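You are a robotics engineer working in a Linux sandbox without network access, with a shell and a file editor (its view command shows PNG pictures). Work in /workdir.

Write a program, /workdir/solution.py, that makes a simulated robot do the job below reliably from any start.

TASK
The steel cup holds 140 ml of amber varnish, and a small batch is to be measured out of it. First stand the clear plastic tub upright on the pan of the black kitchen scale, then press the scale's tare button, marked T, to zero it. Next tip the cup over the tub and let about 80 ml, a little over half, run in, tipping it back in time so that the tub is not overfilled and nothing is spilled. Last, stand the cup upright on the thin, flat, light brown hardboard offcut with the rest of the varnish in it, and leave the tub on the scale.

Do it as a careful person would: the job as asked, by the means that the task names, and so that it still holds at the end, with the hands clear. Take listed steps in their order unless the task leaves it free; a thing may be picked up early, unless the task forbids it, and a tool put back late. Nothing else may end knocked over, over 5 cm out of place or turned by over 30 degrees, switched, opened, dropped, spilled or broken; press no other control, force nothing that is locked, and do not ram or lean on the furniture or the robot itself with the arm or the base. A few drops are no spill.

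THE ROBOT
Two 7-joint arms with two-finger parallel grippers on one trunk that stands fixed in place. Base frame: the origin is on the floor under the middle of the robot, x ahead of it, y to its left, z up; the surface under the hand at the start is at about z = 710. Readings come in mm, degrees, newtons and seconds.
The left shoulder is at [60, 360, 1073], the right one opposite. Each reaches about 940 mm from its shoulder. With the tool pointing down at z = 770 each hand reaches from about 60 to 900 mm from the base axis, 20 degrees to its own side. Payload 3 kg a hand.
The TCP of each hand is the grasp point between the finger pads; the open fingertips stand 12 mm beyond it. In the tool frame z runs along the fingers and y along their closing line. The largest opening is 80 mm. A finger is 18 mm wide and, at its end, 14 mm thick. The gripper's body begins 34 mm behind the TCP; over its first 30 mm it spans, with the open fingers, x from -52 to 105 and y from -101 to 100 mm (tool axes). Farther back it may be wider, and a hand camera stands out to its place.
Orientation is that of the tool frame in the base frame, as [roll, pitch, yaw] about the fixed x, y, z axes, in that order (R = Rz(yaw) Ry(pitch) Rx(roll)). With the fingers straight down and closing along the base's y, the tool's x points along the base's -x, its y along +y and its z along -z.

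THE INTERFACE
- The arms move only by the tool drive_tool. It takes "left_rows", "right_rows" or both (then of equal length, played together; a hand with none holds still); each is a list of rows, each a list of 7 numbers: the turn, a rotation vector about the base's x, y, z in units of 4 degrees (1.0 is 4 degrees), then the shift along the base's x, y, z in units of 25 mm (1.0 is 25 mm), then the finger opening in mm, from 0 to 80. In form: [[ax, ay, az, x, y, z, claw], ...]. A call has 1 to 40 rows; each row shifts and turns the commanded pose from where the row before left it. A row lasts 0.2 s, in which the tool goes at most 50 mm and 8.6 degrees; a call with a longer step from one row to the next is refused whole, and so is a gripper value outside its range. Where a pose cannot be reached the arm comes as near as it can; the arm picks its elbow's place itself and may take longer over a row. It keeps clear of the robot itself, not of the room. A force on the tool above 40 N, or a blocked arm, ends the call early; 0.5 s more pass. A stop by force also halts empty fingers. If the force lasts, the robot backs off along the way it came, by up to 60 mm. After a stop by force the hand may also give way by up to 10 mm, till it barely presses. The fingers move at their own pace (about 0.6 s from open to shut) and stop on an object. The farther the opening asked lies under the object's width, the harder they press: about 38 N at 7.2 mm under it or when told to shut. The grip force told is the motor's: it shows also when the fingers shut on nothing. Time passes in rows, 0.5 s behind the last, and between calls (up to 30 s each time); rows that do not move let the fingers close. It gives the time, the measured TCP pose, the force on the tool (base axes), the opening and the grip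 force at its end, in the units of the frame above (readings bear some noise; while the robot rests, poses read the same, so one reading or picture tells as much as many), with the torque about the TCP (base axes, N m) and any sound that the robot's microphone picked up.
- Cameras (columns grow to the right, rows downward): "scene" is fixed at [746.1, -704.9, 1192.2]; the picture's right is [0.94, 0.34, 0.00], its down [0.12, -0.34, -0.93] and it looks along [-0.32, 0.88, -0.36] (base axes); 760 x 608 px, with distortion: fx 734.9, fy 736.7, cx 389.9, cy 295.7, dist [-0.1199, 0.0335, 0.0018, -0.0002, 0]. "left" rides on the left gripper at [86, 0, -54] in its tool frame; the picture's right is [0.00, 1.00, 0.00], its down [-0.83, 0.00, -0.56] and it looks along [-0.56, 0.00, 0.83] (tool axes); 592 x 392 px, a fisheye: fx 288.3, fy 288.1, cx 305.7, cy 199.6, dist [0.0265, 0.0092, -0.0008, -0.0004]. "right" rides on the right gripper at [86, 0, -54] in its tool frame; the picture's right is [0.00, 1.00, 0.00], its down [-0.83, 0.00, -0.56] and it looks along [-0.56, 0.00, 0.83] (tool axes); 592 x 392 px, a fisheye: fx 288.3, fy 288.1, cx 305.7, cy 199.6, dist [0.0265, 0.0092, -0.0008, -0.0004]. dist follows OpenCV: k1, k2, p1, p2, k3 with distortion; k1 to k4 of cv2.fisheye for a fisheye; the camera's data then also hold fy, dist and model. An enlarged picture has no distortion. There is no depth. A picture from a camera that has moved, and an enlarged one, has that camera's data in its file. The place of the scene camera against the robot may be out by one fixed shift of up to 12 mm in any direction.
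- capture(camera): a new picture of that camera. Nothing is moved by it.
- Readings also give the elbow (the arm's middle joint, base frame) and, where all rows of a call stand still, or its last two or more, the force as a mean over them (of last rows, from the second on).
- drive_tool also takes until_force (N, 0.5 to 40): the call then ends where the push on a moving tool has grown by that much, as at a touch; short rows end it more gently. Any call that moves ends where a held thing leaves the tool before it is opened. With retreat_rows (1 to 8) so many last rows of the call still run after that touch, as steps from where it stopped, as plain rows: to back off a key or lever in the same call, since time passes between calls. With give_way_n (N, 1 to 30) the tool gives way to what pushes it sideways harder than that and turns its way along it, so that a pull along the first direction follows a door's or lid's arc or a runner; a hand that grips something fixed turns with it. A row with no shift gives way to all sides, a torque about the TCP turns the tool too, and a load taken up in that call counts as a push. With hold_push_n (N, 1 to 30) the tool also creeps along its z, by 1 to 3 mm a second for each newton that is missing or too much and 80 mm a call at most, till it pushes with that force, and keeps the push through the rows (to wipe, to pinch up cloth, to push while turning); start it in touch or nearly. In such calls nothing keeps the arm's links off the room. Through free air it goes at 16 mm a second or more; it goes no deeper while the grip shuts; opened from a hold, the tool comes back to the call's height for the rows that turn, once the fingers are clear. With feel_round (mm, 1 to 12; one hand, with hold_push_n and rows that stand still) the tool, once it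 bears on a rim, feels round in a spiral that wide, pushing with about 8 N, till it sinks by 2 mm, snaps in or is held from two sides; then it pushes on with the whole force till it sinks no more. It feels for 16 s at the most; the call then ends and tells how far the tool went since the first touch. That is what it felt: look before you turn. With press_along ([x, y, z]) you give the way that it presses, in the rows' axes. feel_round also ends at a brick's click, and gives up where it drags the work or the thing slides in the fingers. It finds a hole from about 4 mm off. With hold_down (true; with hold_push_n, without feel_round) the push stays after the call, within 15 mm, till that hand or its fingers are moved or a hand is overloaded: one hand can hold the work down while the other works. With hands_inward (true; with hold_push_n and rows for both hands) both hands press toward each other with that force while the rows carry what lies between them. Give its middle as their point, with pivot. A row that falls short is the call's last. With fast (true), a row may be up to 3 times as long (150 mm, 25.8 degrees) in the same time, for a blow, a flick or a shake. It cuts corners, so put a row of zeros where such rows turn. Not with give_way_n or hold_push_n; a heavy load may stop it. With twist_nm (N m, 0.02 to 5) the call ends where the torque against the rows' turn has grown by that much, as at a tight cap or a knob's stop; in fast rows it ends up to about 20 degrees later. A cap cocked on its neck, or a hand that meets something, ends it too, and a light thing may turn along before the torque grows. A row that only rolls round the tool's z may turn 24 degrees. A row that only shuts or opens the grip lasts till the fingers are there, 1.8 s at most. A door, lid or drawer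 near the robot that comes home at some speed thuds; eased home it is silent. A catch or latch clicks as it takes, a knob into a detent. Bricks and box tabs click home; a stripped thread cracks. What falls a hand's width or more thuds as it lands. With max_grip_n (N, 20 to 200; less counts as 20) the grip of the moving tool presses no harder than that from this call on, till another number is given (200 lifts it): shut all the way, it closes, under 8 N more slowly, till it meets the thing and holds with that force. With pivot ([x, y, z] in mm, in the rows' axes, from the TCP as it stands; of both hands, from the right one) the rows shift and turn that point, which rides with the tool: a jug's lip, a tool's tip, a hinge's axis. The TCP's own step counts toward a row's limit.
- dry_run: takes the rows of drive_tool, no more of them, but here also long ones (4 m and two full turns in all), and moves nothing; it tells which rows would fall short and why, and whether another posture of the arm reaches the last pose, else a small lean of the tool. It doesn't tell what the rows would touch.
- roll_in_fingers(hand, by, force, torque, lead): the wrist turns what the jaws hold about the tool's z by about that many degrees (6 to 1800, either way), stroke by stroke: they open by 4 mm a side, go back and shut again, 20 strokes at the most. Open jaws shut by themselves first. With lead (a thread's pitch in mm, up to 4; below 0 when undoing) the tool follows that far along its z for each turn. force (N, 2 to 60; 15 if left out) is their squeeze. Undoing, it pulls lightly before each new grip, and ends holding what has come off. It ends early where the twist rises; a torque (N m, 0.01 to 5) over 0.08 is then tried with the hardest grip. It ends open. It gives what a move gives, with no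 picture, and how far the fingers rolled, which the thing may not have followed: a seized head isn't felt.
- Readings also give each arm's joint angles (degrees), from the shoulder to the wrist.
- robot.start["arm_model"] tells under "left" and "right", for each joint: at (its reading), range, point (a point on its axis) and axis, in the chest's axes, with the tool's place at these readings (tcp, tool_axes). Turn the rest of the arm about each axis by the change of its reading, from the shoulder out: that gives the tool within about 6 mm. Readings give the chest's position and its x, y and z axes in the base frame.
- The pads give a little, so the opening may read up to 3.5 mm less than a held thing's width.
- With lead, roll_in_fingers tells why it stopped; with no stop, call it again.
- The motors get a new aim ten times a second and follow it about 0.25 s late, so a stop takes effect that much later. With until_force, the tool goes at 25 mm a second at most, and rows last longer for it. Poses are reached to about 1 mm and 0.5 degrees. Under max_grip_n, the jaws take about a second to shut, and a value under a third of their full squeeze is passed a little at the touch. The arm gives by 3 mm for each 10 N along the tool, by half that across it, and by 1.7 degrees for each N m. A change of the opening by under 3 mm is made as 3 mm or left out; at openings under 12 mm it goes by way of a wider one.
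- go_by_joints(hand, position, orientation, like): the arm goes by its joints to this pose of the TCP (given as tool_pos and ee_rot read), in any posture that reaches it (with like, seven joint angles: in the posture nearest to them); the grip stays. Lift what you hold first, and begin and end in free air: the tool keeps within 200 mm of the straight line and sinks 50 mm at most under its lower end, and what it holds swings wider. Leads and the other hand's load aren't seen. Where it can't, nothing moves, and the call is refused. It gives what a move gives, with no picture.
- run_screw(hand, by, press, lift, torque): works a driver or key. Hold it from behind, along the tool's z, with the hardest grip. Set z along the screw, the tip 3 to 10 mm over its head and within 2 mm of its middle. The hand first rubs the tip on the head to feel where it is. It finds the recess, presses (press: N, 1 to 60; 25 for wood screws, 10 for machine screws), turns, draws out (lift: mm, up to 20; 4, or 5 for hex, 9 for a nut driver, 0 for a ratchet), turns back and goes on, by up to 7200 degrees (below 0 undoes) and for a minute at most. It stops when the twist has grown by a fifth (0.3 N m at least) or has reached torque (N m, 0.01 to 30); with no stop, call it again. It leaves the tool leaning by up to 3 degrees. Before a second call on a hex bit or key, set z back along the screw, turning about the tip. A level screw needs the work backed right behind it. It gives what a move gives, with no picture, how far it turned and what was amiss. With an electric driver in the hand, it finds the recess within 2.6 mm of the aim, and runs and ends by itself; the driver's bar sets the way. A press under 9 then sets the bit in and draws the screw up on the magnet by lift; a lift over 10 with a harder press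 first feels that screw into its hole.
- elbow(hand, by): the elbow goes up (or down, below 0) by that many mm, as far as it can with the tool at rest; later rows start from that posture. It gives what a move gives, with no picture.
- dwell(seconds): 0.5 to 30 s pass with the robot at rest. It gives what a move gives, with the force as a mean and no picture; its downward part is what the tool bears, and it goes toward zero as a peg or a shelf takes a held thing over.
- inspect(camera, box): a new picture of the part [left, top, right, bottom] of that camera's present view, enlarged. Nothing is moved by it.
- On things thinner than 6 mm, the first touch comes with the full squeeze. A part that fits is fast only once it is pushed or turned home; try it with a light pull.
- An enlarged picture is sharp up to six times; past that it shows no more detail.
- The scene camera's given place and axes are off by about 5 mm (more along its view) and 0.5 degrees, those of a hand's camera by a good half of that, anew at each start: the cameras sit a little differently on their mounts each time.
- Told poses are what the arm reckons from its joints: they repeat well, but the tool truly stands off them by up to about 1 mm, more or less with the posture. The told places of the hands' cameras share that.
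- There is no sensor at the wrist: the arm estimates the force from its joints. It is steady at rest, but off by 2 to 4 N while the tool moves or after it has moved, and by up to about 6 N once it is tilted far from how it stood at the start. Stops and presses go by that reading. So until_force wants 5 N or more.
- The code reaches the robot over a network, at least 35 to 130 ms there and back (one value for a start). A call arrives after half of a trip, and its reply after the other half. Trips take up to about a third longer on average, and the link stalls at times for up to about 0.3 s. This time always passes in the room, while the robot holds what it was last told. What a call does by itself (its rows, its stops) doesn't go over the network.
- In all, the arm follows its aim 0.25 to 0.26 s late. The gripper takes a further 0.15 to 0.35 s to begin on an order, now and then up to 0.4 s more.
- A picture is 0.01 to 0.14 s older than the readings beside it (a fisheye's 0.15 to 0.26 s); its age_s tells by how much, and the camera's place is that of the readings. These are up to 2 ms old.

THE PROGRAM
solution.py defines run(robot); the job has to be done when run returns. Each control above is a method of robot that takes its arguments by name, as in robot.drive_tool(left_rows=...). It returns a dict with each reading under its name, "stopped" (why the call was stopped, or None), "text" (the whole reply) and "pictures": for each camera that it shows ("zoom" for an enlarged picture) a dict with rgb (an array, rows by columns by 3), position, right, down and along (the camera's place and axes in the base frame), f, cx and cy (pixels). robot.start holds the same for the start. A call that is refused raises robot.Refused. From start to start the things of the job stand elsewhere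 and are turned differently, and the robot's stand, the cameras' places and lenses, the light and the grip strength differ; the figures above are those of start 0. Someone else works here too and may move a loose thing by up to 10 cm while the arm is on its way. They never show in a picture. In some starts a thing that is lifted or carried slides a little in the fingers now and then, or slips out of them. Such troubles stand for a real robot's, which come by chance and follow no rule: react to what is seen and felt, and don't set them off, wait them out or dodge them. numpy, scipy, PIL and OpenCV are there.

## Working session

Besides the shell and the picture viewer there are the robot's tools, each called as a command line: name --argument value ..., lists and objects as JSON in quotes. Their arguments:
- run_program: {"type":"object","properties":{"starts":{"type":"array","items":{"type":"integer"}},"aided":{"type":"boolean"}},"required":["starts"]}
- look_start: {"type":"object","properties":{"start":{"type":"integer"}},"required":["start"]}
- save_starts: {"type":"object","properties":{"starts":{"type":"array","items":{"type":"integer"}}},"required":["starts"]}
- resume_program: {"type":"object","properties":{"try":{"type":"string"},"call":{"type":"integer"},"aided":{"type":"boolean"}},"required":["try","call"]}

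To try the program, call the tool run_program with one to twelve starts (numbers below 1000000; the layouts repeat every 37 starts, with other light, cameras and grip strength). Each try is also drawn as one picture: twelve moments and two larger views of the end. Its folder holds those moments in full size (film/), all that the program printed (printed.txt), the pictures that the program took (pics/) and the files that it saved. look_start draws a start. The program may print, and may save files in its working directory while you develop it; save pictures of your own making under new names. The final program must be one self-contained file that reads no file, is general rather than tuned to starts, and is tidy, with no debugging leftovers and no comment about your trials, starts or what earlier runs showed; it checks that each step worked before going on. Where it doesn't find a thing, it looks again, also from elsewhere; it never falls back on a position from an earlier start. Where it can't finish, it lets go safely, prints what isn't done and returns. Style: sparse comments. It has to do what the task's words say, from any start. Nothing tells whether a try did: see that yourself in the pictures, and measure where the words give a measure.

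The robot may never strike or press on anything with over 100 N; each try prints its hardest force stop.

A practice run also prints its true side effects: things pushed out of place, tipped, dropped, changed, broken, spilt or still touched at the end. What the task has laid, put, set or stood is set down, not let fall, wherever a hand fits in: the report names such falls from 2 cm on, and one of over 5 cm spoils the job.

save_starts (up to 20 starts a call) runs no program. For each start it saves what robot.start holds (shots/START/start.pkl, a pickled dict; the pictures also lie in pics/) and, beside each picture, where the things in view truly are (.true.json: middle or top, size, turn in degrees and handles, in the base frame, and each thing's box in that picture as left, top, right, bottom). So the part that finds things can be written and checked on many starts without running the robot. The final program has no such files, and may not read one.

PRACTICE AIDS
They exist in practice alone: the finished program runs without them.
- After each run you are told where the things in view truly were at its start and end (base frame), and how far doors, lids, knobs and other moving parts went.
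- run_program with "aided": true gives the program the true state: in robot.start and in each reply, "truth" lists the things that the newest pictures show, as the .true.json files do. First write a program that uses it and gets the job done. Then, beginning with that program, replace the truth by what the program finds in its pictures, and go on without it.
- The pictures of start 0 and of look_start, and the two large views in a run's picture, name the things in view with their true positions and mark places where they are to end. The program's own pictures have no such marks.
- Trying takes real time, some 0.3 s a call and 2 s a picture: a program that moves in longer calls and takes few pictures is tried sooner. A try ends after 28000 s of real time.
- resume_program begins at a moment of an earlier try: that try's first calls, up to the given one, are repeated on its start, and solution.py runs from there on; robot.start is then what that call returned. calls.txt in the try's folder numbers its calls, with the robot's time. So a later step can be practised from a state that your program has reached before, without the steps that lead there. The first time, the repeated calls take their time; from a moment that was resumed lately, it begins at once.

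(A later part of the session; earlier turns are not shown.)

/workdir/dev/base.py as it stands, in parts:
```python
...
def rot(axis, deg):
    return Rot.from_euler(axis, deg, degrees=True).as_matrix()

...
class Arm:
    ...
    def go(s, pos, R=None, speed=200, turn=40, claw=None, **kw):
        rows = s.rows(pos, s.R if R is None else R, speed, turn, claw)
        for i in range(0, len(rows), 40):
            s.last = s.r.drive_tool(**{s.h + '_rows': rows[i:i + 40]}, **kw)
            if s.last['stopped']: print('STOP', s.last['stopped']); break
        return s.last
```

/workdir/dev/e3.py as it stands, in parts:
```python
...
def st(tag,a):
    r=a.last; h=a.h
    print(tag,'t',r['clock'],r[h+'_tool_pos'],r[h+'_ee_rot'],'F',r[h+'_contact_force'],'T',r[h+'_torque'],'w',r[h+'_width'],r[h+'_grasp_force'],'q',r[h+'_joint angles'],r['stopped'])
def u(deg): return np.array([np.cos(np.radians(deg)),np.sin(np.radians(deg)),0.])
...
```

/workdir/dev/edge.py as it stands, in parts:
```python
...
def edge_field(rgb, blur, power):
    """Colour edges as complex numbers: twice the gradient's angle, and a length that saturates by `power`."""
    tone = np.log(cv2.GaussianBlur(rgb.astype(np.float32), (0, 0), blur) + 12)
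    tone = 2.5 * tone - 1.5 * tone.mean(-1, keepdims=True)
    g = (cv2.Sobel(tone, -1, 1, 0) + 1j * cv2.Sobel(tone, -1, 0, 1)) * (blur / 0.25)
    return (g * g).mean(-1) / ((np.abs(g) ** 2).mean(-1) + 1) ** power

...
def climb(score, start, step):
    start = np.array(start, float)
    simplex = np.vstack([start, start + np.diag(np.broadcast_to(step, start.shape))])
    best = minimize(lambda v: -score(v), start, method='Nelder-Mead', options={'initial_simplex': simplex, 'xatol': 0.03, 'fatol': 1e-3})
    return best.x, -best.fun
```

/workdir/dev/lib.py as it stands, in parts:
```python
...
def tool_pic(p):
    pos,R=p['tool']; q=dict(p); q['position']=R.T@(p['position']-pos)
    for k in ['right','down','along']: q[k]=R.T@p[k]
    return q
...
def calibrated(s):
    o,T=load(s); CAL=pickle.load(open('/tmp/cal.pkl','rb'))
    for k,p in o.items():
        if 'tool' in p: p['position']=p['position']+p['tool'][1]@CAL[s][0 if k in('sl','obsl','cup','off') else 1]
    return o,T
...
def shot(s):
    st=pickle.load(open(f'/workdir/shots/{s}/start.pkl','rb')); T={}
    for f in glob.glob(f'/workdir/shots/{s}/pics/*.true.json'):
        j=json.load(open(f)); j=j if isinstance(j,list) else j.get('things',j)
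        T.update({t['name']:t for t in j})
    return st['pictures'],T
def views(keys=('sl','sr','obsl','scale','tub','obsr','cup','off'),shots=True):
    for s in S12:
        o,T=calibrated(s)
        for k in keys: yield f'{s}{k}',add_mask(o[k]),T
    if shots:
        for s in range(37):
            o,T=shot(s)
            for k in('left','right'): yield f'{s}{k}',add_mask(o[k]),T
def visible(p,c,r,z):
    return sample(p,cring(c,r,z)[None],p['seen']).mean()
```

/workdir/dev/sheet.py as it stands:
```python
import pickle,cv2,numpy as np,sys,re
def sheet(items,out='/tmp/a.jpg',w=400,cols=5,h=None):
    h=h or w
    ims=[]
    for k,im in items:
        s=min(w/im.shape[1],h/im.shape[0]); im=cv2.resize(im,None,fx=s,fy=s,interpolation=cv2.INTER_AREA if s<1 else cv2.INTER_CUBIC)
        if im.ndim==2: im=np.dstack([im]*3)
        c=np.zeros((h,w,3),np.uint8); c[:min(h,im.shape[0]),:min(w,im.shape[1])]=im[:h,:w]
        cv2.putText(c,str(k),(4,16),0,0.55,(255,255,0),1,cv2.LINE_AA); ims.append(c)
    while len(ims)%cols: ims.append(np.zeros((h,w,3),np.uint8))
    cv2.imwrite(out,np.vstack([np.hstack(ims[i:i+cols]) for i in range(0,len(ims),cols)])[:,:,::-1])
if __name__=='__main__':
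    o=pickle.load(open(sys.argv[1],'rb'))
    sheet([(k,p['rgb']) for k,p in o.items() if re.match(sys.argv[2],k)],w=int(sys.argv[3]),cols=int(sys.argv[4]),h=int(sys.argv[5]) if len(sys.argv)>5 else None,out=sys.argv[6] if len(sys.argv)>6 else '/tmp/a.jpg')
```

View /tmp/a.jpg

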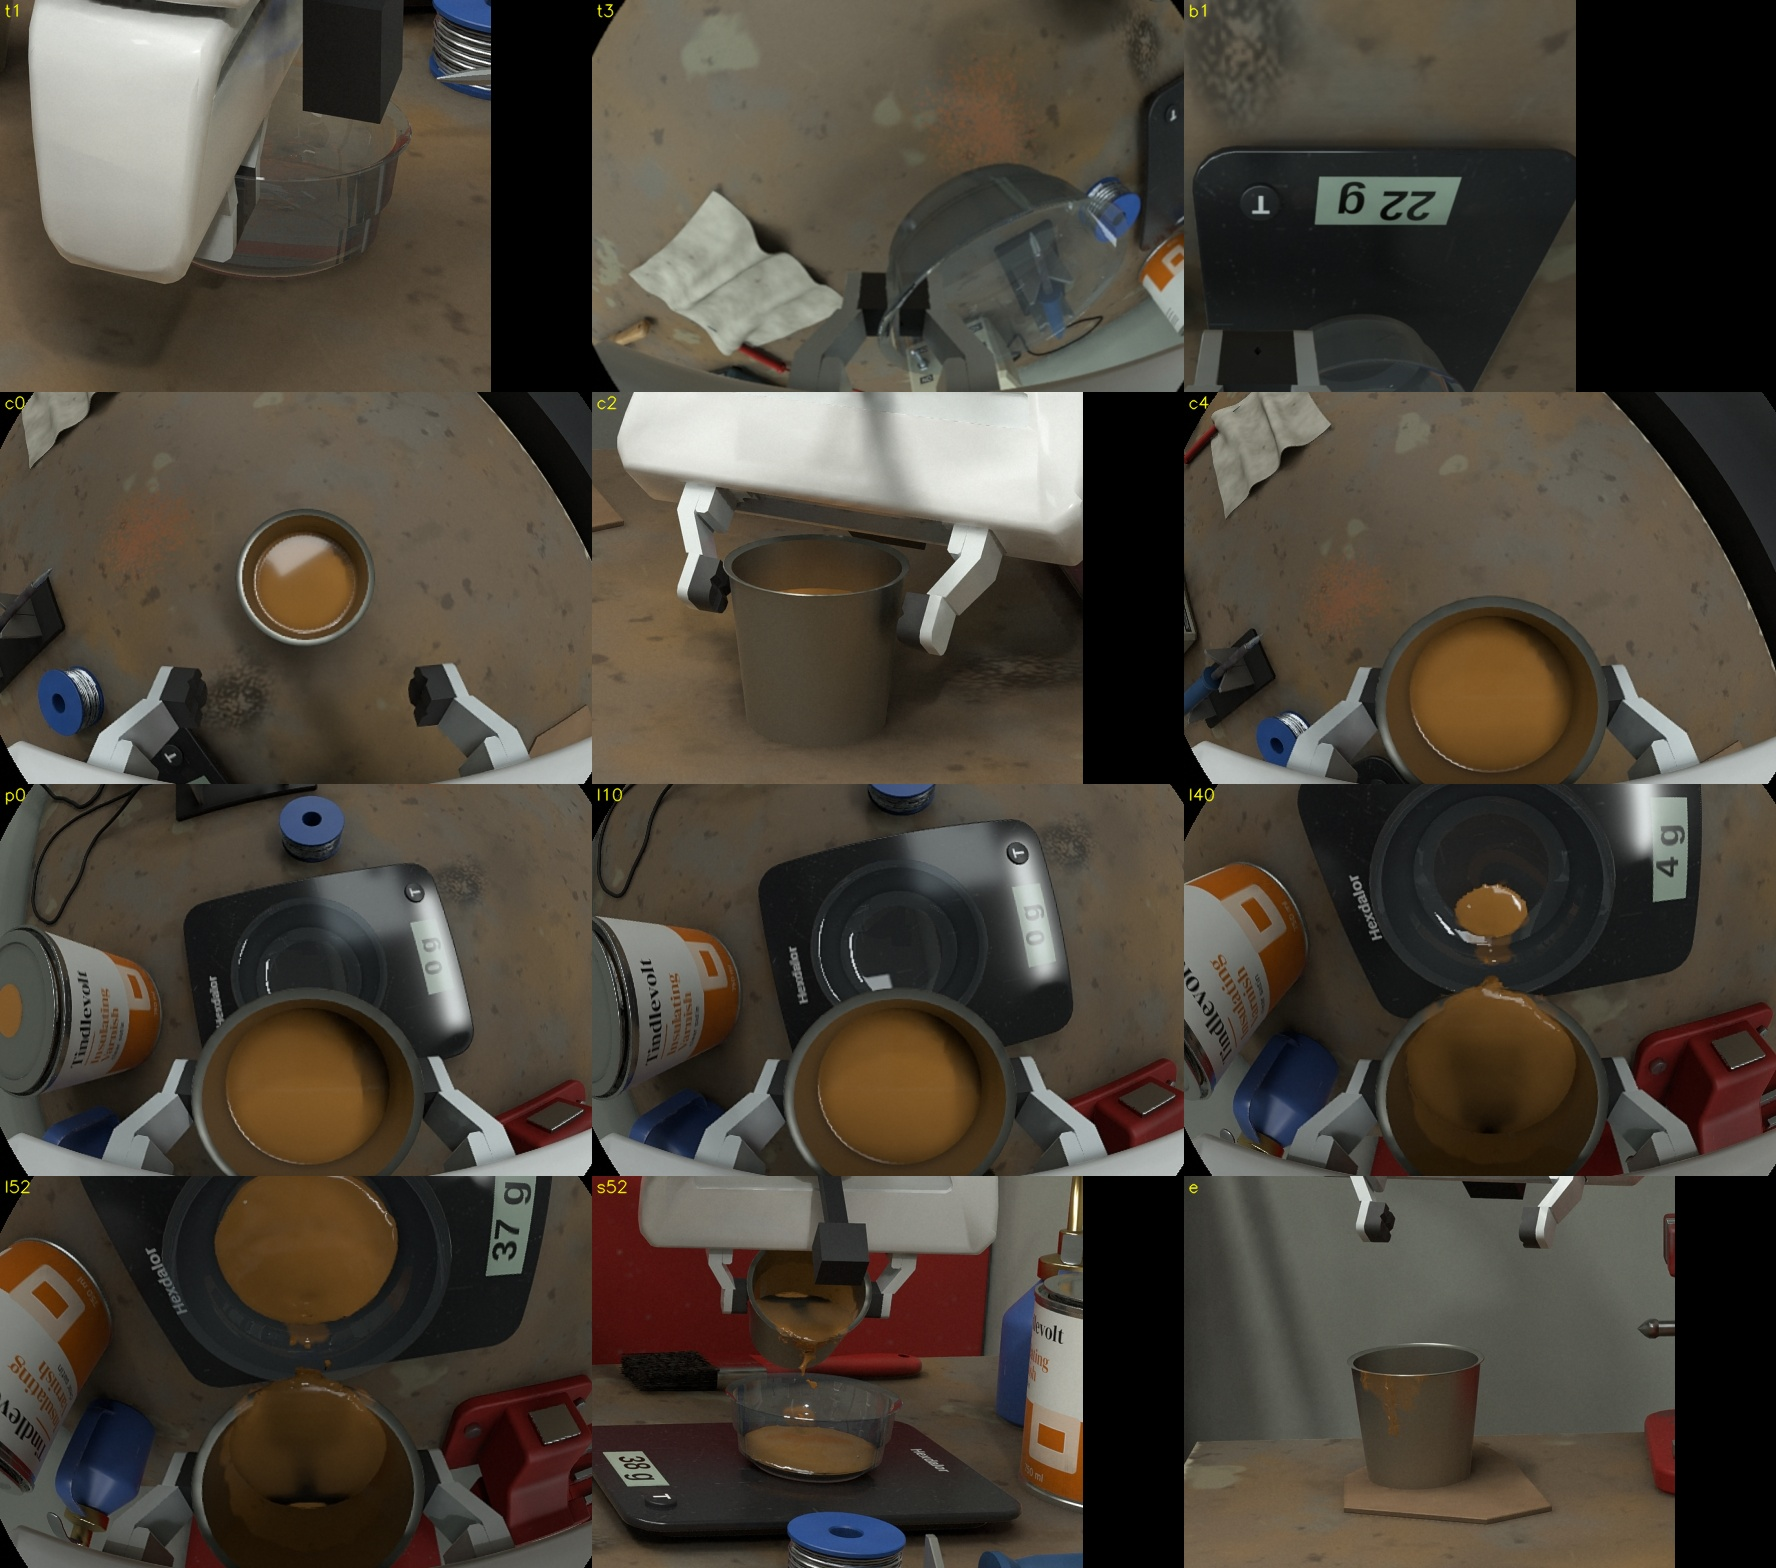

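```bash
cd /workdir; cat > dev/main.py <<'EOF'
"""Measure out varnish: tub onto the scale, tare, pour by the display, cup onto the offcut.

Lengths are in mm and angles in degrees. A pose on the bench is (x, y, yaw).
"""
from functools import cached_property

import cv2
import numpy as np
from scipy.ndimage import map_coordinates, maximum_filter
from scipy.optimize import minimize
from scipy.signal import fftconvolve
from scipy.spatial.transform import Rotation

UP = np.array([0.0, 0.0, 1.0])
BENCH = 710.0
PAN = BENCH + 18
BOARD = BENCH + 3

WANTED_ML = 80.0
GRAMS_PER_ML = 0.95
GRAMS_PER_DEGREE = 3.0

TUB_RADIUS, TUB_HEIGHT = 48.5, 43.0
CUP_RADIUS, CUP_FOOT, CUP_HEIGHT = 35.5, 28.0, 62.5
CUP_LEAN = 40.0
# The offcut's corners, about the middle of its widest part.
OFFCUT = [(-42.6, -105.1), (-47.6, -22.1), (-33.6, 60.9), (1.9, 65.4), (60.1, 13.4), (40.9, -37.6)]
# Places on the scale, from the middle of its display; x points to the pan.
DISPLAY = [(-12.2, -30.2), (12.2, -30.2), (12.2, 30.2), (-12.2, 30.2)]
SCALE_BODY = [(-24, -85), (196, -85), (196, 85), (-24, 85)]
PAN_MIDDLE = np.array([104.0, 0.0, PAN])
TARE_BUTTON = np.array([0.0, -55.0, PAN + 3])

# In tool axes: the camera, edges of an open finger, and the low parts of the hand.
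CAMERA = {'position': [86, 0, -54], 'right': [0, 1, 0], 'down': [-0.828, 0, -0.561], 'along': [-0.561, 0, 0.828]}
FINGER_EDGES = np.array([[[7.4, 50.2, 9.2], [7.4, 50.2, -3.6]], [[7.4, 55.7, 8.9], [7.4, 55.7, -3.7]],
                         [[7.4, 41.7, 10.2], [7.4, 54.4, 11.0]], [[8.4, 57.1, -7.0], [8.4, 66.5, -20.9]],
                         [[6.4, 49.1, -5.2], [-9.6, 49.4, -4.8]], [[-10.6, 49.6, -7.0], [-11.6, 56.5, -19.1]]])
HULL = np.array([[x, y, -36] for x in (-33, 0, 33) for y in np.linspace(-100, 100, 9)]
                + [[x, y, -38] for x in (-52, 70, 105) for y in (-15, 15)])

SHOULDER = np.array([60.0, 360.0])
REST = {'left': [420, 430, 1000], 'right': [400, -470, 1000]}
LOOKOUTS = {'left': [[380, 170, 1090], [420, 0, 1090], [300, 280, 1060], [300, 40, 1020], [520, 120, 1060]],
            'right': [[500, -190, 1090], [520, -20, 1070], [420, -310, 1040], [400, -90, 1020], [600, -220, 1040]]}

DIGITS = []


class Failed(Exception):
    pass


def turn(axis, angle):
    return Rotation.from_euler(axis, angle, degrees=True).as_matrix()


def toward(angle):
    return turn('z', angle)[:, 0]


def at_height(place, z):
    return np.array([place[0], place[1], z], float)


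def apart(a, b):
    return float(np.hypot(a[0] - b[0], a[1] - b[1]))


def tool_axes(heading, lean=0.0, bank=0.0):
    """Fingers down and the camera on the side of `heading`; `lean` swings the fingertips to that side."""
    return turn('z', heading) @ turn('y', -lean) @ turn('x', 180 + bank)


def placed(points, pose):
    return np.asarray(points) @ turn('z', pose[2] if len(pose) > 2 else 0).T + at_height(pose, 0)


def circle(radius, z, count=96):
    t = np.linspace(0, 2 * np.pi, count + 1)
    return np.stack([radius * np.cos(t), radius * np.sin(t), np.full_like(t, z)], -1)


def polygon(corners, z, spacing):
    corners = [at_height(corner, z) for corner in [*corners, corners[0]]]
    sides = [np.linspace(a, b, int(apart(a, b) / spacing) + 1, endpoint=False) for a, b in zip(corners, corners[1:])]
    return np.vstack([*sides, corners[0]])


def scaled(outline, *factors):
    return np.array([outline * [k, k, 1] for k in factors])


def grid(xs, ys, z):
    return np.stack(np.broadcast_arrays(np.asarray(xs)[:, None], ys, z), -1)


def climb(score, start, step):
    start = np.array(start, float)
    simplex = np.vstack([start, start + step * np.eye(len(start))])
    options = {'initial_simplex': simplex, 'xatol': 0.05, 'fatol': 1e-3}
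    return minimize(lambda v: -score(v), start, method='Nelder-Mead', options=options).x


def edge_field(rgb, blur, power=0.85):
    """Colour edges as complex numbers: twice the gradient's angle, and a length that saturates by `power`."""
    tone = np.log(cv2.GaussianBlur(rgb.astype(np.float32), (0, 0), blur) + 12)
    tone = 2.5 * tone - 1.5 * tone.mean(-1, keepdims=True)
    slope = (cv2.Sobel(tone, -1, 1, 0) + 1j * cv2.Sobel(tone, -1, 0, 1)) * (blur / 0.25)
    return (slope * slope).mean(-1) / ((np.abs(slope) ** 2).mean(-1) + 1) ** power


class Picture:
    def __init__(self, data, shift=0.0):
        self.data, self.rgb = data, data['rgb']
        self.position = np.array(data['position']) + shift
        self.axes = np.array([data['right'], data['down'], data['along']]).T
        self.fisheye = data.get('model') == 'fisheye'
        self.seen = np.ones(self.rgb.shape[:2], np.float32)
        if self.fisheye:
            rows, cols = np.indices(self.seen.shape)
            behind_fingers = rows > data['cy'] + 72
            self.seen[behind_fingers | (np.hypot(cols - data['cx'], rows - data['cy']) > 310)] = 0

    def project(self, points):
        x, y, z = np.moveaxis((points - self.position) @ self.axes, -1, 0)
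        if self.fisheye:
            r = np.hypot(x, y) + 1e-9
            t = np.arctan2(r, z)
            k = t * np.polyval([*self.data['dist'][::-1], 1], t * t) / r
        else:
            k = 1 / np.maximum(z, 1)
        f = self.data['f']
        return np.stack([self.data['cx'] + f * k * x, self.data['cy'] + self.data.get('fy', f) * k * y], -1)

    def sample(self, image, points):
        pixels = np.clip(self.project(points), -99, 9999).astype(np.float32)
        return cv2.remap(image, pixels.reshape(-1, *pixels.shape[-2:]), None, cv2.INTER_LINEAR)

    def hide(self, outline):
        cv2.fillPoly(self.seen, [self.project(outline).astype(np.int32)], 0)

    @cached_property
    def tones(self):
        """Lightness, warmth and redness, as logarithms and against the bench, which fills most of the view."""
        red, green, blue = np.moveaxis(np.log(cv2.GaussianBlur(self.rgb.astype(np.float32), (0, 0), 0.8) + 5), -1, 0)
        tones = {'light': (red + green + blue) / 3, 'warm': red - blue, 'red': red - green}
        return {name: tone - np.median(tone[self.seen > 0]) for name, tone in tones.items()}

    def tone(self, name, points):
        """A tone at these points; NaN where they are out of sight."""
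        return np.where(self.sample(self.seen, points) > 0.9, self.sample(self.tones[name], points), np.nan)

    @cached_property
    def field(self):
        return edge_field(self.rgb, 1.0 if self.fisheye else 2.5) * self.seen

    def edges(self, lines):
        """How well each piece of these lines lies along an edge."""
        pixels = self.project(lines) @ [1, 1j]
        middle, way = (pixels[..., 1:] + pixels[..., :-1]) / 2, np.exp(2j * np.angle(np.diff(pixels)))
        return -(map_coordinates(self.field, [middle.imag, middle.real], order=1) / way).real

    def closed(self, outline):
        """Edge strength of the weaker stretches of an outline, of which at least half must be in sight."""
        seen = self.sample(self.seen, outline)[0, 1:] > 0.9
        if seen.mean() < 0.5:
            return 0.0
        strength = np.minimum(self.edges(outline)[seen], 1)
        return np.percentile([part.mean() for part in np.array_split(strength, 12)], 25)


def find(picture, near, reach, outlines, rate, least, yaws=(0,), step=1.5):
    """Pose within `reach` of `near` at which the outlines lie on edges and `rate` is best, or None."""
    size = int(np.abs(outlines[0][:, :2]).max() * 1.2 / step) + 2
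    span = np.arange(-reach - size * step, reach + size * step, step)
    points = grid(near[0] + span, near[1] + span, outlines[0][0, 2])
    seen = cv2.erode(picture.sample(picture.seen, points), np.ones((5, 5))) > 0.9
    field = edge_field(picture.sample(cv2.GaussianBlur(picture.rgb, (0, 0), 0.6), points), 1.2, 0.9) * seen
    field = field.astype(np.complex64)

    def scores(yaw):
        cells = placed(outlines[0], [0, 0, yaw]) @ [1j, 1, 0] / step
        middle, way = (cells[1:] + cells[:-1]) / 2, np.exp(2j * np.angle(np.diff(cells)))
        kernel = np.zeros((2 * size + 1, 2 * size + 1), np.complex64)
        np.add.at(kernel, (size - np.rint(middle.imag).astype(int), size - np.rint(middle.real).astype(int)), -1 / way)
        return fftconvolve(field, kernel, 'valid').real

    maps = np.array([scores(yaw) for yaw in yaws])
    score = maps.max(0)
    peaks = np.argwhere(score == maximum_filter(score, int(min(reach, 40) / step)))
    best = None
    for row, col in sorted(peaks, key=lambda peak: -score[tuple(peak)])[:12]:
        pose = [*points[row + size, col + size, :2], yaws[maps[:, row, col].argmax()]][:2 + (len(yaws) > 1)]
        pose = climb(lambda v: picture.edges(placed(outlines, v)).mean(), pose, 1.0)
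        closed = picture.closed(placed(outlines[0], pose))
        rating = closed + rate(pose) if closed > 0.2 else 0
        if rating > least:
            best, least = pose, rating
    return best


def level(values, percent):
    values = values[np.isfinite(values)]
    return np.percentile(values, percent) if values.size else np.nan


def tub_outlines(floor):
    rim = circle(TUB_RADIUS, floor + TUB_HEIGHT)
    return np.array([rim, rim, rim, circle(45, floor + TUB_HEIGHT), circle(40, floor + 1)])


def find_tub(picture, near, reach):
    """The tub on the bench: a faint ring that takes the warmth out of what lies behind it."""
    outlines = tub_outlines(BENCH)

    def rate(pose):
        outside = picture.tone('warm', placed(scaled(outlines[0], 1.05, 1.1, 1.15), pose)).mean(0)
        inside = picture.tone('warm', placed(scaled(outlines[0], 0.87, 0.92, 0.97), pose)).mean(0)
        light = picture.tone('light', placed(scaled(outlines[0], 0.2, 0.4, 0.6, 0.8), pose))
        return 5 * min(level(outside - inside, 25), 0.1) - 2 * max(level(light, 75) - level(light, 25) - 0.2, 0)

    return find(picture, near, reach, outlines, rate, 0.55)


def find_tub_on_pan(picture, scale):
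    return find(picture, placed(PAN_MIDDLE, scale), 40, tub_outlines(PAN), lambda pose: 0, 0.35)


def find_cup(picture, near, reach, floor=BENCH):
    """The cup: a steel ring round an amber inside."""
    rim = circle(32, floor + CUP_HEIGHT)

    def rate(pose):
        inner, steel = picture.tone('warm', placed(scaled(rim, 0.9, 1.06), pose))
        amber = picture.tone('warm', placed(scaled(rim, 0.3, 0.55, 0.7, 0.8, 0.9), pose))
        return 2 * min(level(inner - steel, 25), 0.3) + min(level(amber, 50), 0.4)

    return find(picture, near, reach, scaled(rim, 1, CUP_RADIUS / 32), rate, 1.45)


def find_offcut(picture, near, reach):
    """The offcut: its outline round an even face, a little lighter than the bench beside it."""
    outline = polygon(OFFCUT, BOARD, 3.0)

    def rate(pose):
        inside, outside = picture.tone('light', placed(scaled(outline, 0.92, 1.08), pose))
        red = picture.tone('red', placed(scaled(outline, 0.6, 0.75, 0.9), pose))
        return 2 * min(level(inside - outside, 50), 0.08) - 3 * max(level(red, 85) - level(red, 15) - 0.05, 0)

    return find(picture, near, reach, outline[None], rate, 0.5, range(0, 360, 6), 2.5)


def find_scale(picture, near, reach):
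    """The scale's display: a light, greenish field in a dark top that runs on toward the pan."""
    outline = polygon(DISPLAY, PAN, 1.5)

    def rate(pose):
        inside, outside = picture.tone('light', placed(scaled(outline, 0.85, 1.25), pose))
        red = picture.tone('red', placed(scaled(outline, 0.85), pose))
        return min(level(inside - outside, 30), 0.8) - 3 * max(level(red, 50), 0)

    pose = find(picture, near, reach, outline[None], rate, 1.1, range(0, 180, 10))
    if pose is None:
        return None
    poses = [pose, pose + [0, 0, 180]]
    top = grid(np.arange(32, 60, 4), np.arange(-75, 76, 5), PAN)
    pose = min(poses, key=lambda v: np.nan_to_num(level(picture.tone('light', placed(top, v)), 50), nan=-0.5))
    return np.array([*pose[:2], (pose[2] + 180) % 360 - 180])


def glyphs(picture, scale):
    """The signs on the display from left to right, as (width, height, small picture)."""
    outline = polygon(DISPLAY, PAN, 1.5)
    pose = climb(lambda v: picture.edges(placed(outline, v)).mean(), scale, 1.0)
    if picture.closed(placed(outline, pose)) < 0.6:
        return []
    field = placed(grid(np.arange(11, -11, -0.2), np.arange(29, -29, -0.2), PAN), pose)
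    grey = picture.sample(picture.rgb.mean(-1, dtype=np.float32), field)
    grey = cv2.GaussianBlur(grey, (0, 0), 1.0)
    ink = 1 - grey / cv2.blur(cv2.morphologyEx(grey, cv2.MORPH_CLOSE, np.ones((31, 31))), (15, 15))
    ink /= max(np.percentile(ink, 98.5), 0.1)
    count, labels, boxes, _ = cv2.connectedComponentsWithStats((ink > 0.55).astype(np.uint8))
    signs = []
    for left, top, width, height, area in sorted(map(tuple, boxes[1:])):
        if area > 100:
            small = cv2.resize(ink[top:top + height, left:left + width], (6, 9), interpolation=cv2.INTER_AREA)
            signs.append((width * 0.2, height * 0.2, small))
    return signs


def read_grams(picture, scale):
    """The number on the display, or None if any sign of it is in doubt."""
    signs = glyphs(picture, scale)
    shapes = [np.array([*map(float, ''.join(digit.split()))]) for digit in DIGITS]
    text = ''
    for width, height, small in signs[:-1]:
        if height < 5 and not text:
            text = '-'
            continue
        match = [np.corrcoef(small.ravel(), shape)[0, 1] for shape in shapes]
        if not max(match) > 0.85 or width > height:
            return None
        text += str(np.argmax(match))
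    return int(text) if text.strip('-') else None


def camera_shift(pictures):
    """How far a hand's camera sits off its told place, in tool axes, from where it sees the open fingers."""
    view = Picture({**pictures[0], **CAMERA})
    lines = np.linspace(FINGER_EDGES[:, 0], FINGER_EDGES[:, 1], 10, axis=1)
    lines = np.concatenate([lines, lines * [1, -1, 1]])
    shifts = np.mgrid[-9:10, -9:10, -6:7:2].reshape(3, -1).T @ view.axes.T
    view.field = np.mean([edge_field(p['rgb'], 2.0, 0.9) for p in pictures], 0)
    rough = shifts[view.edges(lines - shifts[:, None, None]).mean((1, 2)).argmax()]
    view.field = np.mean([edge_field(p['rgb'], 1.0, 0.75) for p in pictures], 0)
    return climb(lambda v: view.edges(lines - v).mean(), rough, 0.6)


class Hand:
    def __init__(self, robot, side):
        self.robot, self.side = robot, side
        self.state = robot.start
        self.opening = 80.0
        self.shift = np.zeros(3)

    @property
    def position(self):
        return np.array(self.state[self.side + '_tool_pos'], float)

    @property
    def axes(self):
        return turn('xyz', self.state[self.side + '_ee_rot'])

    @property
    def width(self):
        return self.state[self.side + '_width']

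    def drive(self, steps, **options):
        rows = [[*map(float, step), float(self.opening)] for step in steps]
        self.state = self.robot.drive_tool(**{self.side + '_rows': rows}, **options)
        return not self.state['stopped']

    def way_to(self, position, axes):
        spin = Rotation.from_matrix(axes @ self.axes.T).as_rotvec(degrees=True)
        return np.concatenate([spin / 4, (position - self.position) / 25])

    def move(self, position, axes=None, speed=230, spin=40):
        """Go along a straight line with eased ends; tells whether the hand got there."""
        axes = self.axes if axes is None else axes
        way = self.way_to(position, axes)
        seconds = 1.5 * max(4 * np.linalg.norm(way[:3]) / spin, 25 * np.linalg.norm(way[3:]) / speed)
        t = np.linspace(0, 1, int(seconds / 0.2) + 2)
        steps = np.diff(3 * t ** 2 - 2 * t ** 3)[:, None] * way
        if not all(self.drive(steps[i:i + 40]) for i in range(0, len(steps), 40)):
            return False
        return np.abs(self.way_to(position, axes) * [4, 4, 4, 25, 25, 25]).max() < 8

    def feel(self, position, force):
        """Go slowly until something is touched; tells by how much the hand fell short."""
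        way = self.way_to(position, self.axes)
        count = int(25 * np.linalg.norm(way) / 5) + 1
        self.drive([way / count] * count, until_force=force)
        return np.linalg.norm(position - self.position)

    def grip(self, opening, **options):
        self.opening = opening
        self.drive(np.zeros((3, 6)), **options)

    def aim(self, camera, axes):
        return self.move(camera - axes @ CAMERA['position'], axes)

    def wait(self, seconds):
        self.state = self.robot.dwell(seconds=seconds)

    def look(self):
        self.wait(0.5)
        return Picture(self.robot.capture(camera=self.side)['pictures'][self.side], self.axes @ self.shift)

    def zoom(self, box):
        return Picture(self.robot.inspect(camera=self.side, box=box)['pictures']['zoom'], self.axes @ self.shift)

    def rise(self, z):
        if self.position[2] < z:
            self.move(at_height(self.position, z), speed=150)

    def rest(self):
        self.rise(BENCH + 190)
        self.opening = 80
        self.move(REST[self.side], tool_axes(180))


class Job:
    def __init__(self, robot):
        self.robot = robot
        self.left, self.right = Hand(robot, 'left'), Hand(robot, 'right')
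        self.overviews = []
        self.scale = self.tub = self.cup = self.offcut = None
        self.tub_floor = self.cup_floor = BENCH
        self.rim, self.lean = None, CUP_LEAN
        self.grams = 0

    # Looking

    def survey(self):
        for hand in self.left, self.right:
            hand.aim(LOOKOUTS[hand.side][0], tool_axes(180, 25))
            pictures = [self.robot.start['pictures'][hand.side], hand.look().data]
            hand.shift = camera_shift(pictures)
            self.overviews.append(Picture(pictures[1], hand.axes @ hand.shift))
        left, right = self.overviews
        self.offcut = find_offcut(left, left.position, 330)
        self.cup = find_cup(left, left.position, 380)
        self.cup = find_cup(right, right.position, 380) if self.cup is None else self.cup
        self.tub = find_tub(right, right.position, 300)
        self.left.rest()

    def search(self, hand, finder, name):
        hand.rise(BENCH + 190)
        for lookout in LOOKOUTS[hand.side]:
            hand.aim(lookout, tool_axes(180, 25))
            picture = hand.look()
            pose = finder(picture, picture.position, 330)
            if pose is not None:
                return pose
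        raise Failed(f'the {name} was not found')

    def locate(self, hand, finder, name, guess, approach):
        """Look at a thing from the place that `approach` goes to, until it is where it was expected."""
        for _ in range(5):
            if guess is None:
                guess = self.search(hand, finder, name)
            approach(guess)
            pose = finder(hand.look(), guess, 130)
            if pose is not None and apart(pose, guess) < 15:
                return pose
            guess = pose
        raise Failed(f'the {name} could not be located')

    def inspect_scale(self):
        def approach(scale):
            self.right.rise(BENCH + 130)
            self.right.aim(placed([-45, -25, PAN + 230], scale), tool_axes(180 + scale[2], 5))

        self.scale = self.locate(self.right, find_scale, 'scale', self.scale, approach)
        return self.right.look()

    def display_box(self, picture):
        pixels = picture.project(placed(polygon(DISPLAY, PAN, 10), self.scale))
        middle, half = pixels.mean(0), max(np.ptp(pixels, axis=0).max() * 0.7, 45)
        size = picture.rgb.shape[1::-1]
        return [int(v) for v in (*np.maximum(middle - half, 0), *np.minimum(middle + half, size))]

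    def weigh(self, box, pause=0.8, patience=8):
        """The display's reading once it has come to rest, or None if it can't be read."""
        grams = None
        for _ in range(patience):
            self.right.wait(pause)
            before, grams = grams, read_grams(self.right.zoom(box), self.scale)
            if grams is not None and grams == before:
                break
        return grams

    def crowding(self, position, axes, but):
        """How much of the hand would be near the cup, the tub, or anything else that isn't bare bench."""
        hull = position + HULL @ axes.T
        count = 0
        for place, radius, top in ((self.cup, CUP_RADIUS, self.cup_floor + CUP_HEIGHT),
                                   (self.tub, TUB_RADIUS, self.tub_floor + TUB_HEIGHT)):
            if place is not None and place is not but:
                depth = np.minimum(radius + 20 - np.linalg.norm(hull[:, :2] - place, axis=1), top + 15 - hull[:, 2])
                count += np.maximum(depth, 0).sum() / 5
        free = hull[:, 2] > BENCH + 110
        for picture in self.overviews:
            light, red = picture.tone('light', hull)[0], picture.tone('red', hull)[0]
            free |= (np.abs(light) < 0.7) & (np.abs(red) < 0.2)
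        on_scale = (hull - at_height(self.scale, 0)) @ turn('z', self.scale[2])
        free |= (np.abs(on_scale[:, 0] - 86) < 130) & (np.abs(on_scale[:, 1]) < 105)
        return count + 0.3 * np.count_nonzero(~free)

    def roomiest(self, choices, pose_for, but=None):
        """The choice that leaves the hand most room; the earlier ones are preferred."""
        costs = [self.crowding(*pose_for(choice), but) + 0.7 * rank for rank, choice in enumerate(choices)]
        return choices[int(np.argmin(costs))]

    # The tub

    @staticmethod
    def pinch_pose(tub, floor, side):
        """The fingers astride the tub's wall on that side of it."""
        return at_height(tub, floor + 32) + 44 * toward(side), tool_axes(side - 90, 0, -7)

    def take_tub(self):
        hand = self.right
        hand.opening = 38

        def hover(tub, side, distance):
            position, axes = self.pinch_pose(tub, self.tub_floor, side)
            hand.move(position - distance * axes[:, 2], axes)

        def best_side(tub):
            return self.roomiest([230, 205, 255, 180, 280], lambda s: self.pinch_pose(tub, self.tub_floor, s), self.tub)

        hand.rise(BENCH + 130)
        self.tub = self.locate(hand, find_tub, 'tub', self.tub, lambda tub: hover(tub, best_side(tub), 115))
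        side = best_side(self.tub)
        hover(self.tub, side, 55)
        tub = find_tub(hand.look(), self.tub, 20)
        if tub is None or apart(tub, self.tub) > 8:
            return False
        self.tub = tub
        hover(tub, side, 35)
        if hand.feel(self.pinch_pose(tub, self.tub_floor, side)[0], 8) < 6:
            hand.grip(0, max_grip_n=20)
            hand.move(hand.position + 90 * UP, speed=120)
            if self.holds_tub():
                return True
        self.let_go(hand, 38)
        return False

    def holds_tub(self):
        return self.right.opening == 0 and 1.0 < self.right.width < 12

    def put_tub(self):
        hand = self.right

        def over_pan(scale):
            return self.pinch_pose(placed(PAN_MIDDLE, scale), PAN, 215 + scale[2])

        def approach(scale):
            position, axes = over_pan(scale)
            hand.move(position + 75 * UP + 45 * axes[:, 0], axes, speed=160)

        self.scale = self.locate(hand, find_scale, 'scale', self.scale, approach)
        if self.holds_tub():
            position, axes = over_pan(self.scale)
            hand.move(position + 60 * UP, axes, speed=100)
            hand.move(position + 22 * UP, axes, speed=100)
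            hand.feel(position - 3 * UP, 6)
        self.let_go(hand, 34)

    @staticmethod
    def let_go(hand, opening):
        hand.grip(opening)
        if hand.position[2] < BENCH + 110:
            hand.move(hand.position - 80 * hand.axes[:, 2], speed=100)

    def tub_is_on_pan(self):
        """Tells whether the tub stands near the middle of the pan."""
        tub = find_tub_on_pan(self.inspect_scale(), self.scale)
        self.tub, self.tub_floor = tub, BENCH if tub is None else PAN
        return tub is not None and apart(tub, placed(PAN_MIDDLE, self.scale)) < 28

    def stand_tub(self):
        self.inspect_scale()
        for _ in range(6):
            if self.take_tub():
                self.put_tub()
                if self.tub_is_on_pan():
                    return
        raise Failed('the tub did not get onto the pan')

    def tare(self):
        hand = self.right
        for force in 7, 10, 14:
            button = placed(TARE_BUTTON, self.scale) + 12 * UP
            headings = [self.scale[2] + h for h in (180, 160, 200, 140, 220, 120, 240, 100)]
            axes = tool_axes(self.roomiest(headings, lambda h: (button, tool_axes(h))))
            hand.opening = 0
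            hand.move(button + 80 * UP, axes)
            hand.move(button + 14 * UP, speed=120)
            hand.feel(button - 8 * UP, force)
            hand.move(button + 80 * UP, speed=120)
            hand.opening = 80
            picture = self.inspect_scale()
            hand.wait(1.5)
            if self.weigh(self.display_box(picture)) == 0:
                return
        raise Failed('the scale did not go to zero')

    # The cup

    def cup_pose(self, point, heading, tilt=0.0, part=(0, 0, -CUP_HEIGHT)):
        """The hand's pose that brings a part of the held cup (x ahead, z up from the rim's middle) to a point."""
        axes = tool_axes(heading, self.lean - tilt)
        return point - turn('z', heading) @ turn('y', tilt) @ part - axes @ self.rim, axes

    def cup_heading(self, place, floor):
        """A heading for holding the cup there, roughly across the arm, which leaves the wrist free to pour."""
        outward = np.degrees(np.arctan2(*(place[:2] - SHOULDER)[::-1]))
        headings = [outward - h for h in (82, 110, 140, 170, 200, 230)]
        return self.roomiest(headings, lambda h: self.cup_pose(at_height(place, floor), h), self.cup)

    def holds_cup(self):
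        return self.left.opening == 0 and self.left.width > 50

    def measure_hold(self):
        """Fit the cup's rim in the fingers; tells whether it is there."""
        if not self.holds_cup():
            return False
        picture = Picture({**self.left.look().data, **CAMERA}, self.left.shift)
        picture.seen[:-25, 100:-100] = 1
        rims = scaled(circle(32, 0), 1, CUP_RADIUS / 32)

        def outlines(v):
            return v[:3] + rims @ tool_axes(0, v[3])

        shifts = np.mgrid[-21:22:1.5, -1:2:2, -15:22:2].reshape(3, -1).T
        trials = [[*self.rim + shift, lean] for lean in self.lean + np.array([-12, 0, 12]) for shift in shifts]
        rough = max(trials, key=lambda v: picture.edges(outlines(np.array(v))[:, ::4]).mean())
        fit = climb(lambda v: picture.edges(outlines(v)).mean() - 1e-4 * (v[3] - self.lean) ** 2, rough, 1.0)
        if picture.closed(outlines(fit)[0]) > 0.5:
            self.rim, self.lean = fit[:3], fit[3]
        return self.holds_cup()

    def take_cup(self):
        hand = self.left
        hand.opening = 80
        self.lean = CUP_LEAN
        self.rim = 15.5 * UP @ tool_axes(0, CUP_LEAN) + [0, 0, 4]

        def finder(picture, near, reach):
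            return find_cup(picture, near, reach, self.cup_floor)

        def hover(cup, heading, distance):
            position, axes = self.cup_pose(at_height(cup, self.cup_floor), heading)
            hand.move(position - distance * axes[:, 2], axes)

        hand.rise(BENCH + 140)
        self.cup = self.locate(hand, finder, 'cup', self.cup,
                               lambda cup: hover(cup, self.cup_heading(cup, self.cup_floor), 125))
        heading = self.cup_heading(self.cup, self.cup_floor)
        hover(self.cup, heading, 55)
        cup = finder(hand.look(), self.cup, 20)
        if cup is None or apart(cup, self.cup) > 8:
            return False
        self.cup = cup
        hover(cup, heading, 48)
        if hand.feel(self.cup_pose(at_height(cup, self.cup_floor), heading)[0], 8) < 6:
            hand.grip(0, max_grip_n=60)
            hand.move(hand.position + 90 * UP, speed=90)
            if self.measure_hold():
                return True
        self.let_go(hand, 80)
        return False

    def carry_cup(self, point, heading):
        """Carry the cup upright; a stop on the way is only an end if the cup is gone."""
        return any(self.holds_cup() and self.left.move(*self.cup_pose(point, heading), speed=130, spin=30)
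                   for _ in range(3))

    def look_past_cup(self):
        picture = self.left.look()
        rim = self.rim + circle(CUP_RADIUS + 3, 0) @ tool_axes(0, self.lean)
        picture.hide(self.left.position + rim @ self.left.axes.T)
        return picture

    def set_cup_down(self, place, floor, heading):
        """Tells whether the cup met the surface and was let go."""
        self.carry_cup(at_height(place, floor + 60), heading)
        self.carry_cup(at_height(place, floor + 20), heading)
        if self.holds_cup() and self.left.feel(self.cup_pose(at_height(place, floor - 7), heading)[0], 6) > 18:
            self.left.move(self.left.position + 70 * UP, speed=90)
            return False
        self.let_go(self.left, 80)
        self.cup, self.cup_floor = np.array(place[:2]), floor
        return True

    # Pouring

    def watch_display(self):
        """Bring the right camera to a place beside the work from which it can read the display."""
        for offset in [-225, -225, 255], [-180, -270, 270], [-270, -170, 240]:
            heading = np.degrees(np.arctan2(offset[1], offset[0])) % 360
            self.right.aim(at_height(self.scale, PAN) + offset, tool_axes(heading, -10))
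            picture = self.right.look()
            scale = find_scale(picture, self.scale, 130)
            if scale is not None:
                self.scale = scale
                box = self.display_box(picture)
                if self.weigh(box) is not None:
                    return box
        raise Failed('the display could not be read')

    def tip_cup(self, heading, tilt, spin):
        """Tip the cup about its lip, which stays low over the tub while the foot clears the rim."""
        angle = np.radians(tilt)
        foot_below_lip = CUP_HEIGHT * np.cos(angle) - (CUP_RADIUS - CUP_FOOT) * np.sin(angle)
        lip = at_height(self.tub, PAN + TUB_HEIGHT + 10 + max(foot_below_lip, 12)) + 5 * toward(heading)
        self.left.move(*self.cup_pose(lip, heading, tilt, (CUP_RADIUS, 0, 0)), speed=100, spin=spin)

    def pour(self):
        """Pour until the display shows the wanted weight; tells whether the cup stayed in the hand."""
        heading = np.degrees(np.arctan2(*(self.tub - SHOULDER)[::-1])) - 80
        if not self.carry_cup(at_height(self.tub, BENCH + 100) - 75 * toward(heading), heading):
            return False
        box = self.watch_display()
        tub = find_tub_on_pan(self.look_past_cup(), self.scale)
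        if tub is None:
            raise Failed('the tub is not seen on the pan')
        self.tub = tub
        if not self.measure_hold():
            return False
        wanted = WANTED_ML * GRAMS_PER_ML
        tilt, start = 0, self.grams
        try:
            self.tip_cup(heading, 0, 20)
            while self.grams < wanted - 2 and self.holds_cup():
                step = np.clip(0.6 * (wanted - self.grams) / GRAMS_PER_DEGREE, 0.8, 4)
                tilt = max(tilt + step, 20)
                if tilt > 88 or tilt > 56 + start / GRAMS_PER_DEGREE and self.grams < start + 2:
                    raise Failed('no more varnish reaches the tub')
                self.tip_cup(heading, tilt, 15)
                self.grams = self.weigh(box, patience=3 if self.grams < wanted - 30 else 8)
                if self.grams is None:
                    raise Failed('the display could not be read')
        finally:
            for back in np.linspace(tilt, 0, 4)[1:]:
                self.tip_cup(heading, back, 35)
        self.left.wait(4)
        self.grams = self.weigh(box)
        return self.holds_cup()

    def measure_out(self):
        self.right.rest()
        for _ in range(6):
            if self.take_cup():
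                if self.pour():
                    return
                self.let_go(self.left, 80)
                self.right.rest()
        raise Failed('the cup could not be held')

    def stand_cup(self):
        hand = self.left
        self.right.rest()

        def approach(offcut):
            heading = self.cup_heading(offcut, BOARD)
            self.carry_cup(at_height(offcut, BENCH + 110) - 90 * toward(heading), heading)

        def finder(picture, near, reach):
            return find_offcut(self.look_past_cup(), near, reach)

        for _ in range(5):
            if not self.holds_cup() and not self.take_cup():
                continue
            hand.move(self.cup_pose(at_height(hand.position, BENCH + 110), 0)[0] * UP + hand.position * (1 - UP), speed=100)
            self.offcut = self.locate(hand, finder, 'offcut', self.offcut, approach)
            if self.measure_hold() and self.set_cup_down(self.offcut, BOARD, self.cup_heading(self.offcut, BOARD)):
                if self.cup_is_on_offcut():
                    return
        raise Failed('the cup did not get onto the offcut')

    def cup_is_on_offcut(self):
        hand = self.left
        hand.move(hand.position + 70 * UP)
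        picture = hand.look()
        self.cup = find_cup(picture, self.cup, 130, BOARD)
        offcut = find_offcut(picture, self.offcut, 130)
        self.offcut = self.offcut if offcut is None else offcut
        return self.cup is not None and apart(self.cup, self.offcut) < 15

    def clear_hands(self):
        self.left.rest()
        self.right.rest()


def run(robot):
    job = Job(robot)
    steps = [('finding the things', job.survey),
             ('standing the tub on the scale', job.stand_tub),
             ('zeroing the scale', job.tare),
             ('pouring the varnish', job.measure_out),
             ('standing the cup on the offcut', job.stand_cup)]
    for number, (_, step) in enumerate(steps):
        try:
            step()
        except (Failed, robot.Refused) as reason:
            print(f"Not done: {', '.join(name for name, _ in steps[number:])} ({reason}).")
            break
    else:
        print(f'Done: the tub holds {job.grams} g, about {job.grams / GRAMS_PER_ML:.0f} ml.')
    job.clear_hands()
EOF
cat > /tmp/t.py <<'EOF'
exec(open('/workdir/dev/lib.py').read())
import importlib.util
spec=importlib.util.spec_from_file_location('m','/workdir/dev/main.py'); m=importlib.util.module_from_spec(spec); spec.loader.exec_module(m)
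from collections import defaultdict
res=defaultdict(list); tm=defaultdict(list)
for name,p,T in views(('sl','sr','scale','tub','obsr','cup','off'),False):
    P=m.Picture(p)
    t=T['hardboard offcut']
    things={'tub':(m.find_tub,T['clear plastic tub']['centre'][:2],49,753),'cup':(m.find_cup,T['steel varnish cup']['centre'][:2],36,772),
       'scale':(m.find_scale,np.array(T['kitchen scale tare button']['centre'][:2])+[0,55],30,728),'off':(m.find_offcut,(rot('z',t['yaw'])@[-4,22,0])[:2]+t['centre'][:2],70,713)}
    for k,(f,c,r,z) in things.items():
        c=np.array(c); vis=visible(p,c,r,z); d=np.abs(p['position'][:2]-c).max()
        t0=time.time(); x=f(P,P.position,330); tm[k].append(time.time()-t0)
        if x is None:
            if vis>.9 and d<320: print('MISS',name,k,round(vis,2),round(d))
        else:
            e=np.linalg.norm(x[:2]-c); res[k].append(e)
            if e>8 or (k=='scale' and abs(x[2])>2): print('BAD',name,k,x,round(e,1),round(vis,2),round(d))
for k in res: print(k,len(res[k]),np.percentile(res[k],[50,90,100]),np.mean(tm[k]))
EOF
python3 /tmp/t.py
```

```text
MISS 3sl scale 1.0 232
MISS 11sl scale 1.0 235
MISS 11tub cup 1.0 200
BAD 12sr scale [ 660.79  118.9  -179.51] 3.4 0.57 310
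BAD 12cup scale [ 835.64 -141.24   95.95] 312.6 0.35 105
BAD 15cup tub [ 453.58 -225.02] 9.2 0.69 190
BAD 15cup off [248.84  48.09  29.05] 10.4 1.0 227
BAD 29cup tub [ 551.89 -230.67] 8.3 0.76 212
BAD 30tub scale [ 783.43 -258.47 -177.57] 369.6 0.0 333
MISS 30cup tub 1.0 199
tub 50 [2.1  4.09 9.23] 0.20762571834382557
off 42 [ 2.62  4.95 10.41] 0.5547821379843212
cup 56 [1.83 3.42 6.32] 0.15207698799314953
scale 41 [  2.32   4.16 369.59] 0.37991173778261456
```

```bash
cd /workdir; cat > /tmp/t.py <<'EOF'
exec(open('/workdir/dev/lib.py').read())
items=[]
for s,k,P in [(12,'sr',[661,119,728]),(12,'cup',[835,-141,728]),(30,'tub',[783,-258,728]),(3,'sl',[614,120,728]),(11,'tub',[545,-158,772]),(30,'cup',[614,-268,753])]:
    o,T=calibrated(s); p=o[k]; im=p['rgb'].copy(); q=project(p,P); cv2.circle(im,(int(q[0]),int(q[1])),30,(0,255,0),1); items.append((f'{s}{k}',im))
sheet(items,w=592,cols=3,h=392)
EOF
python3 /tmp/t.py
```

```text
(no output)
```

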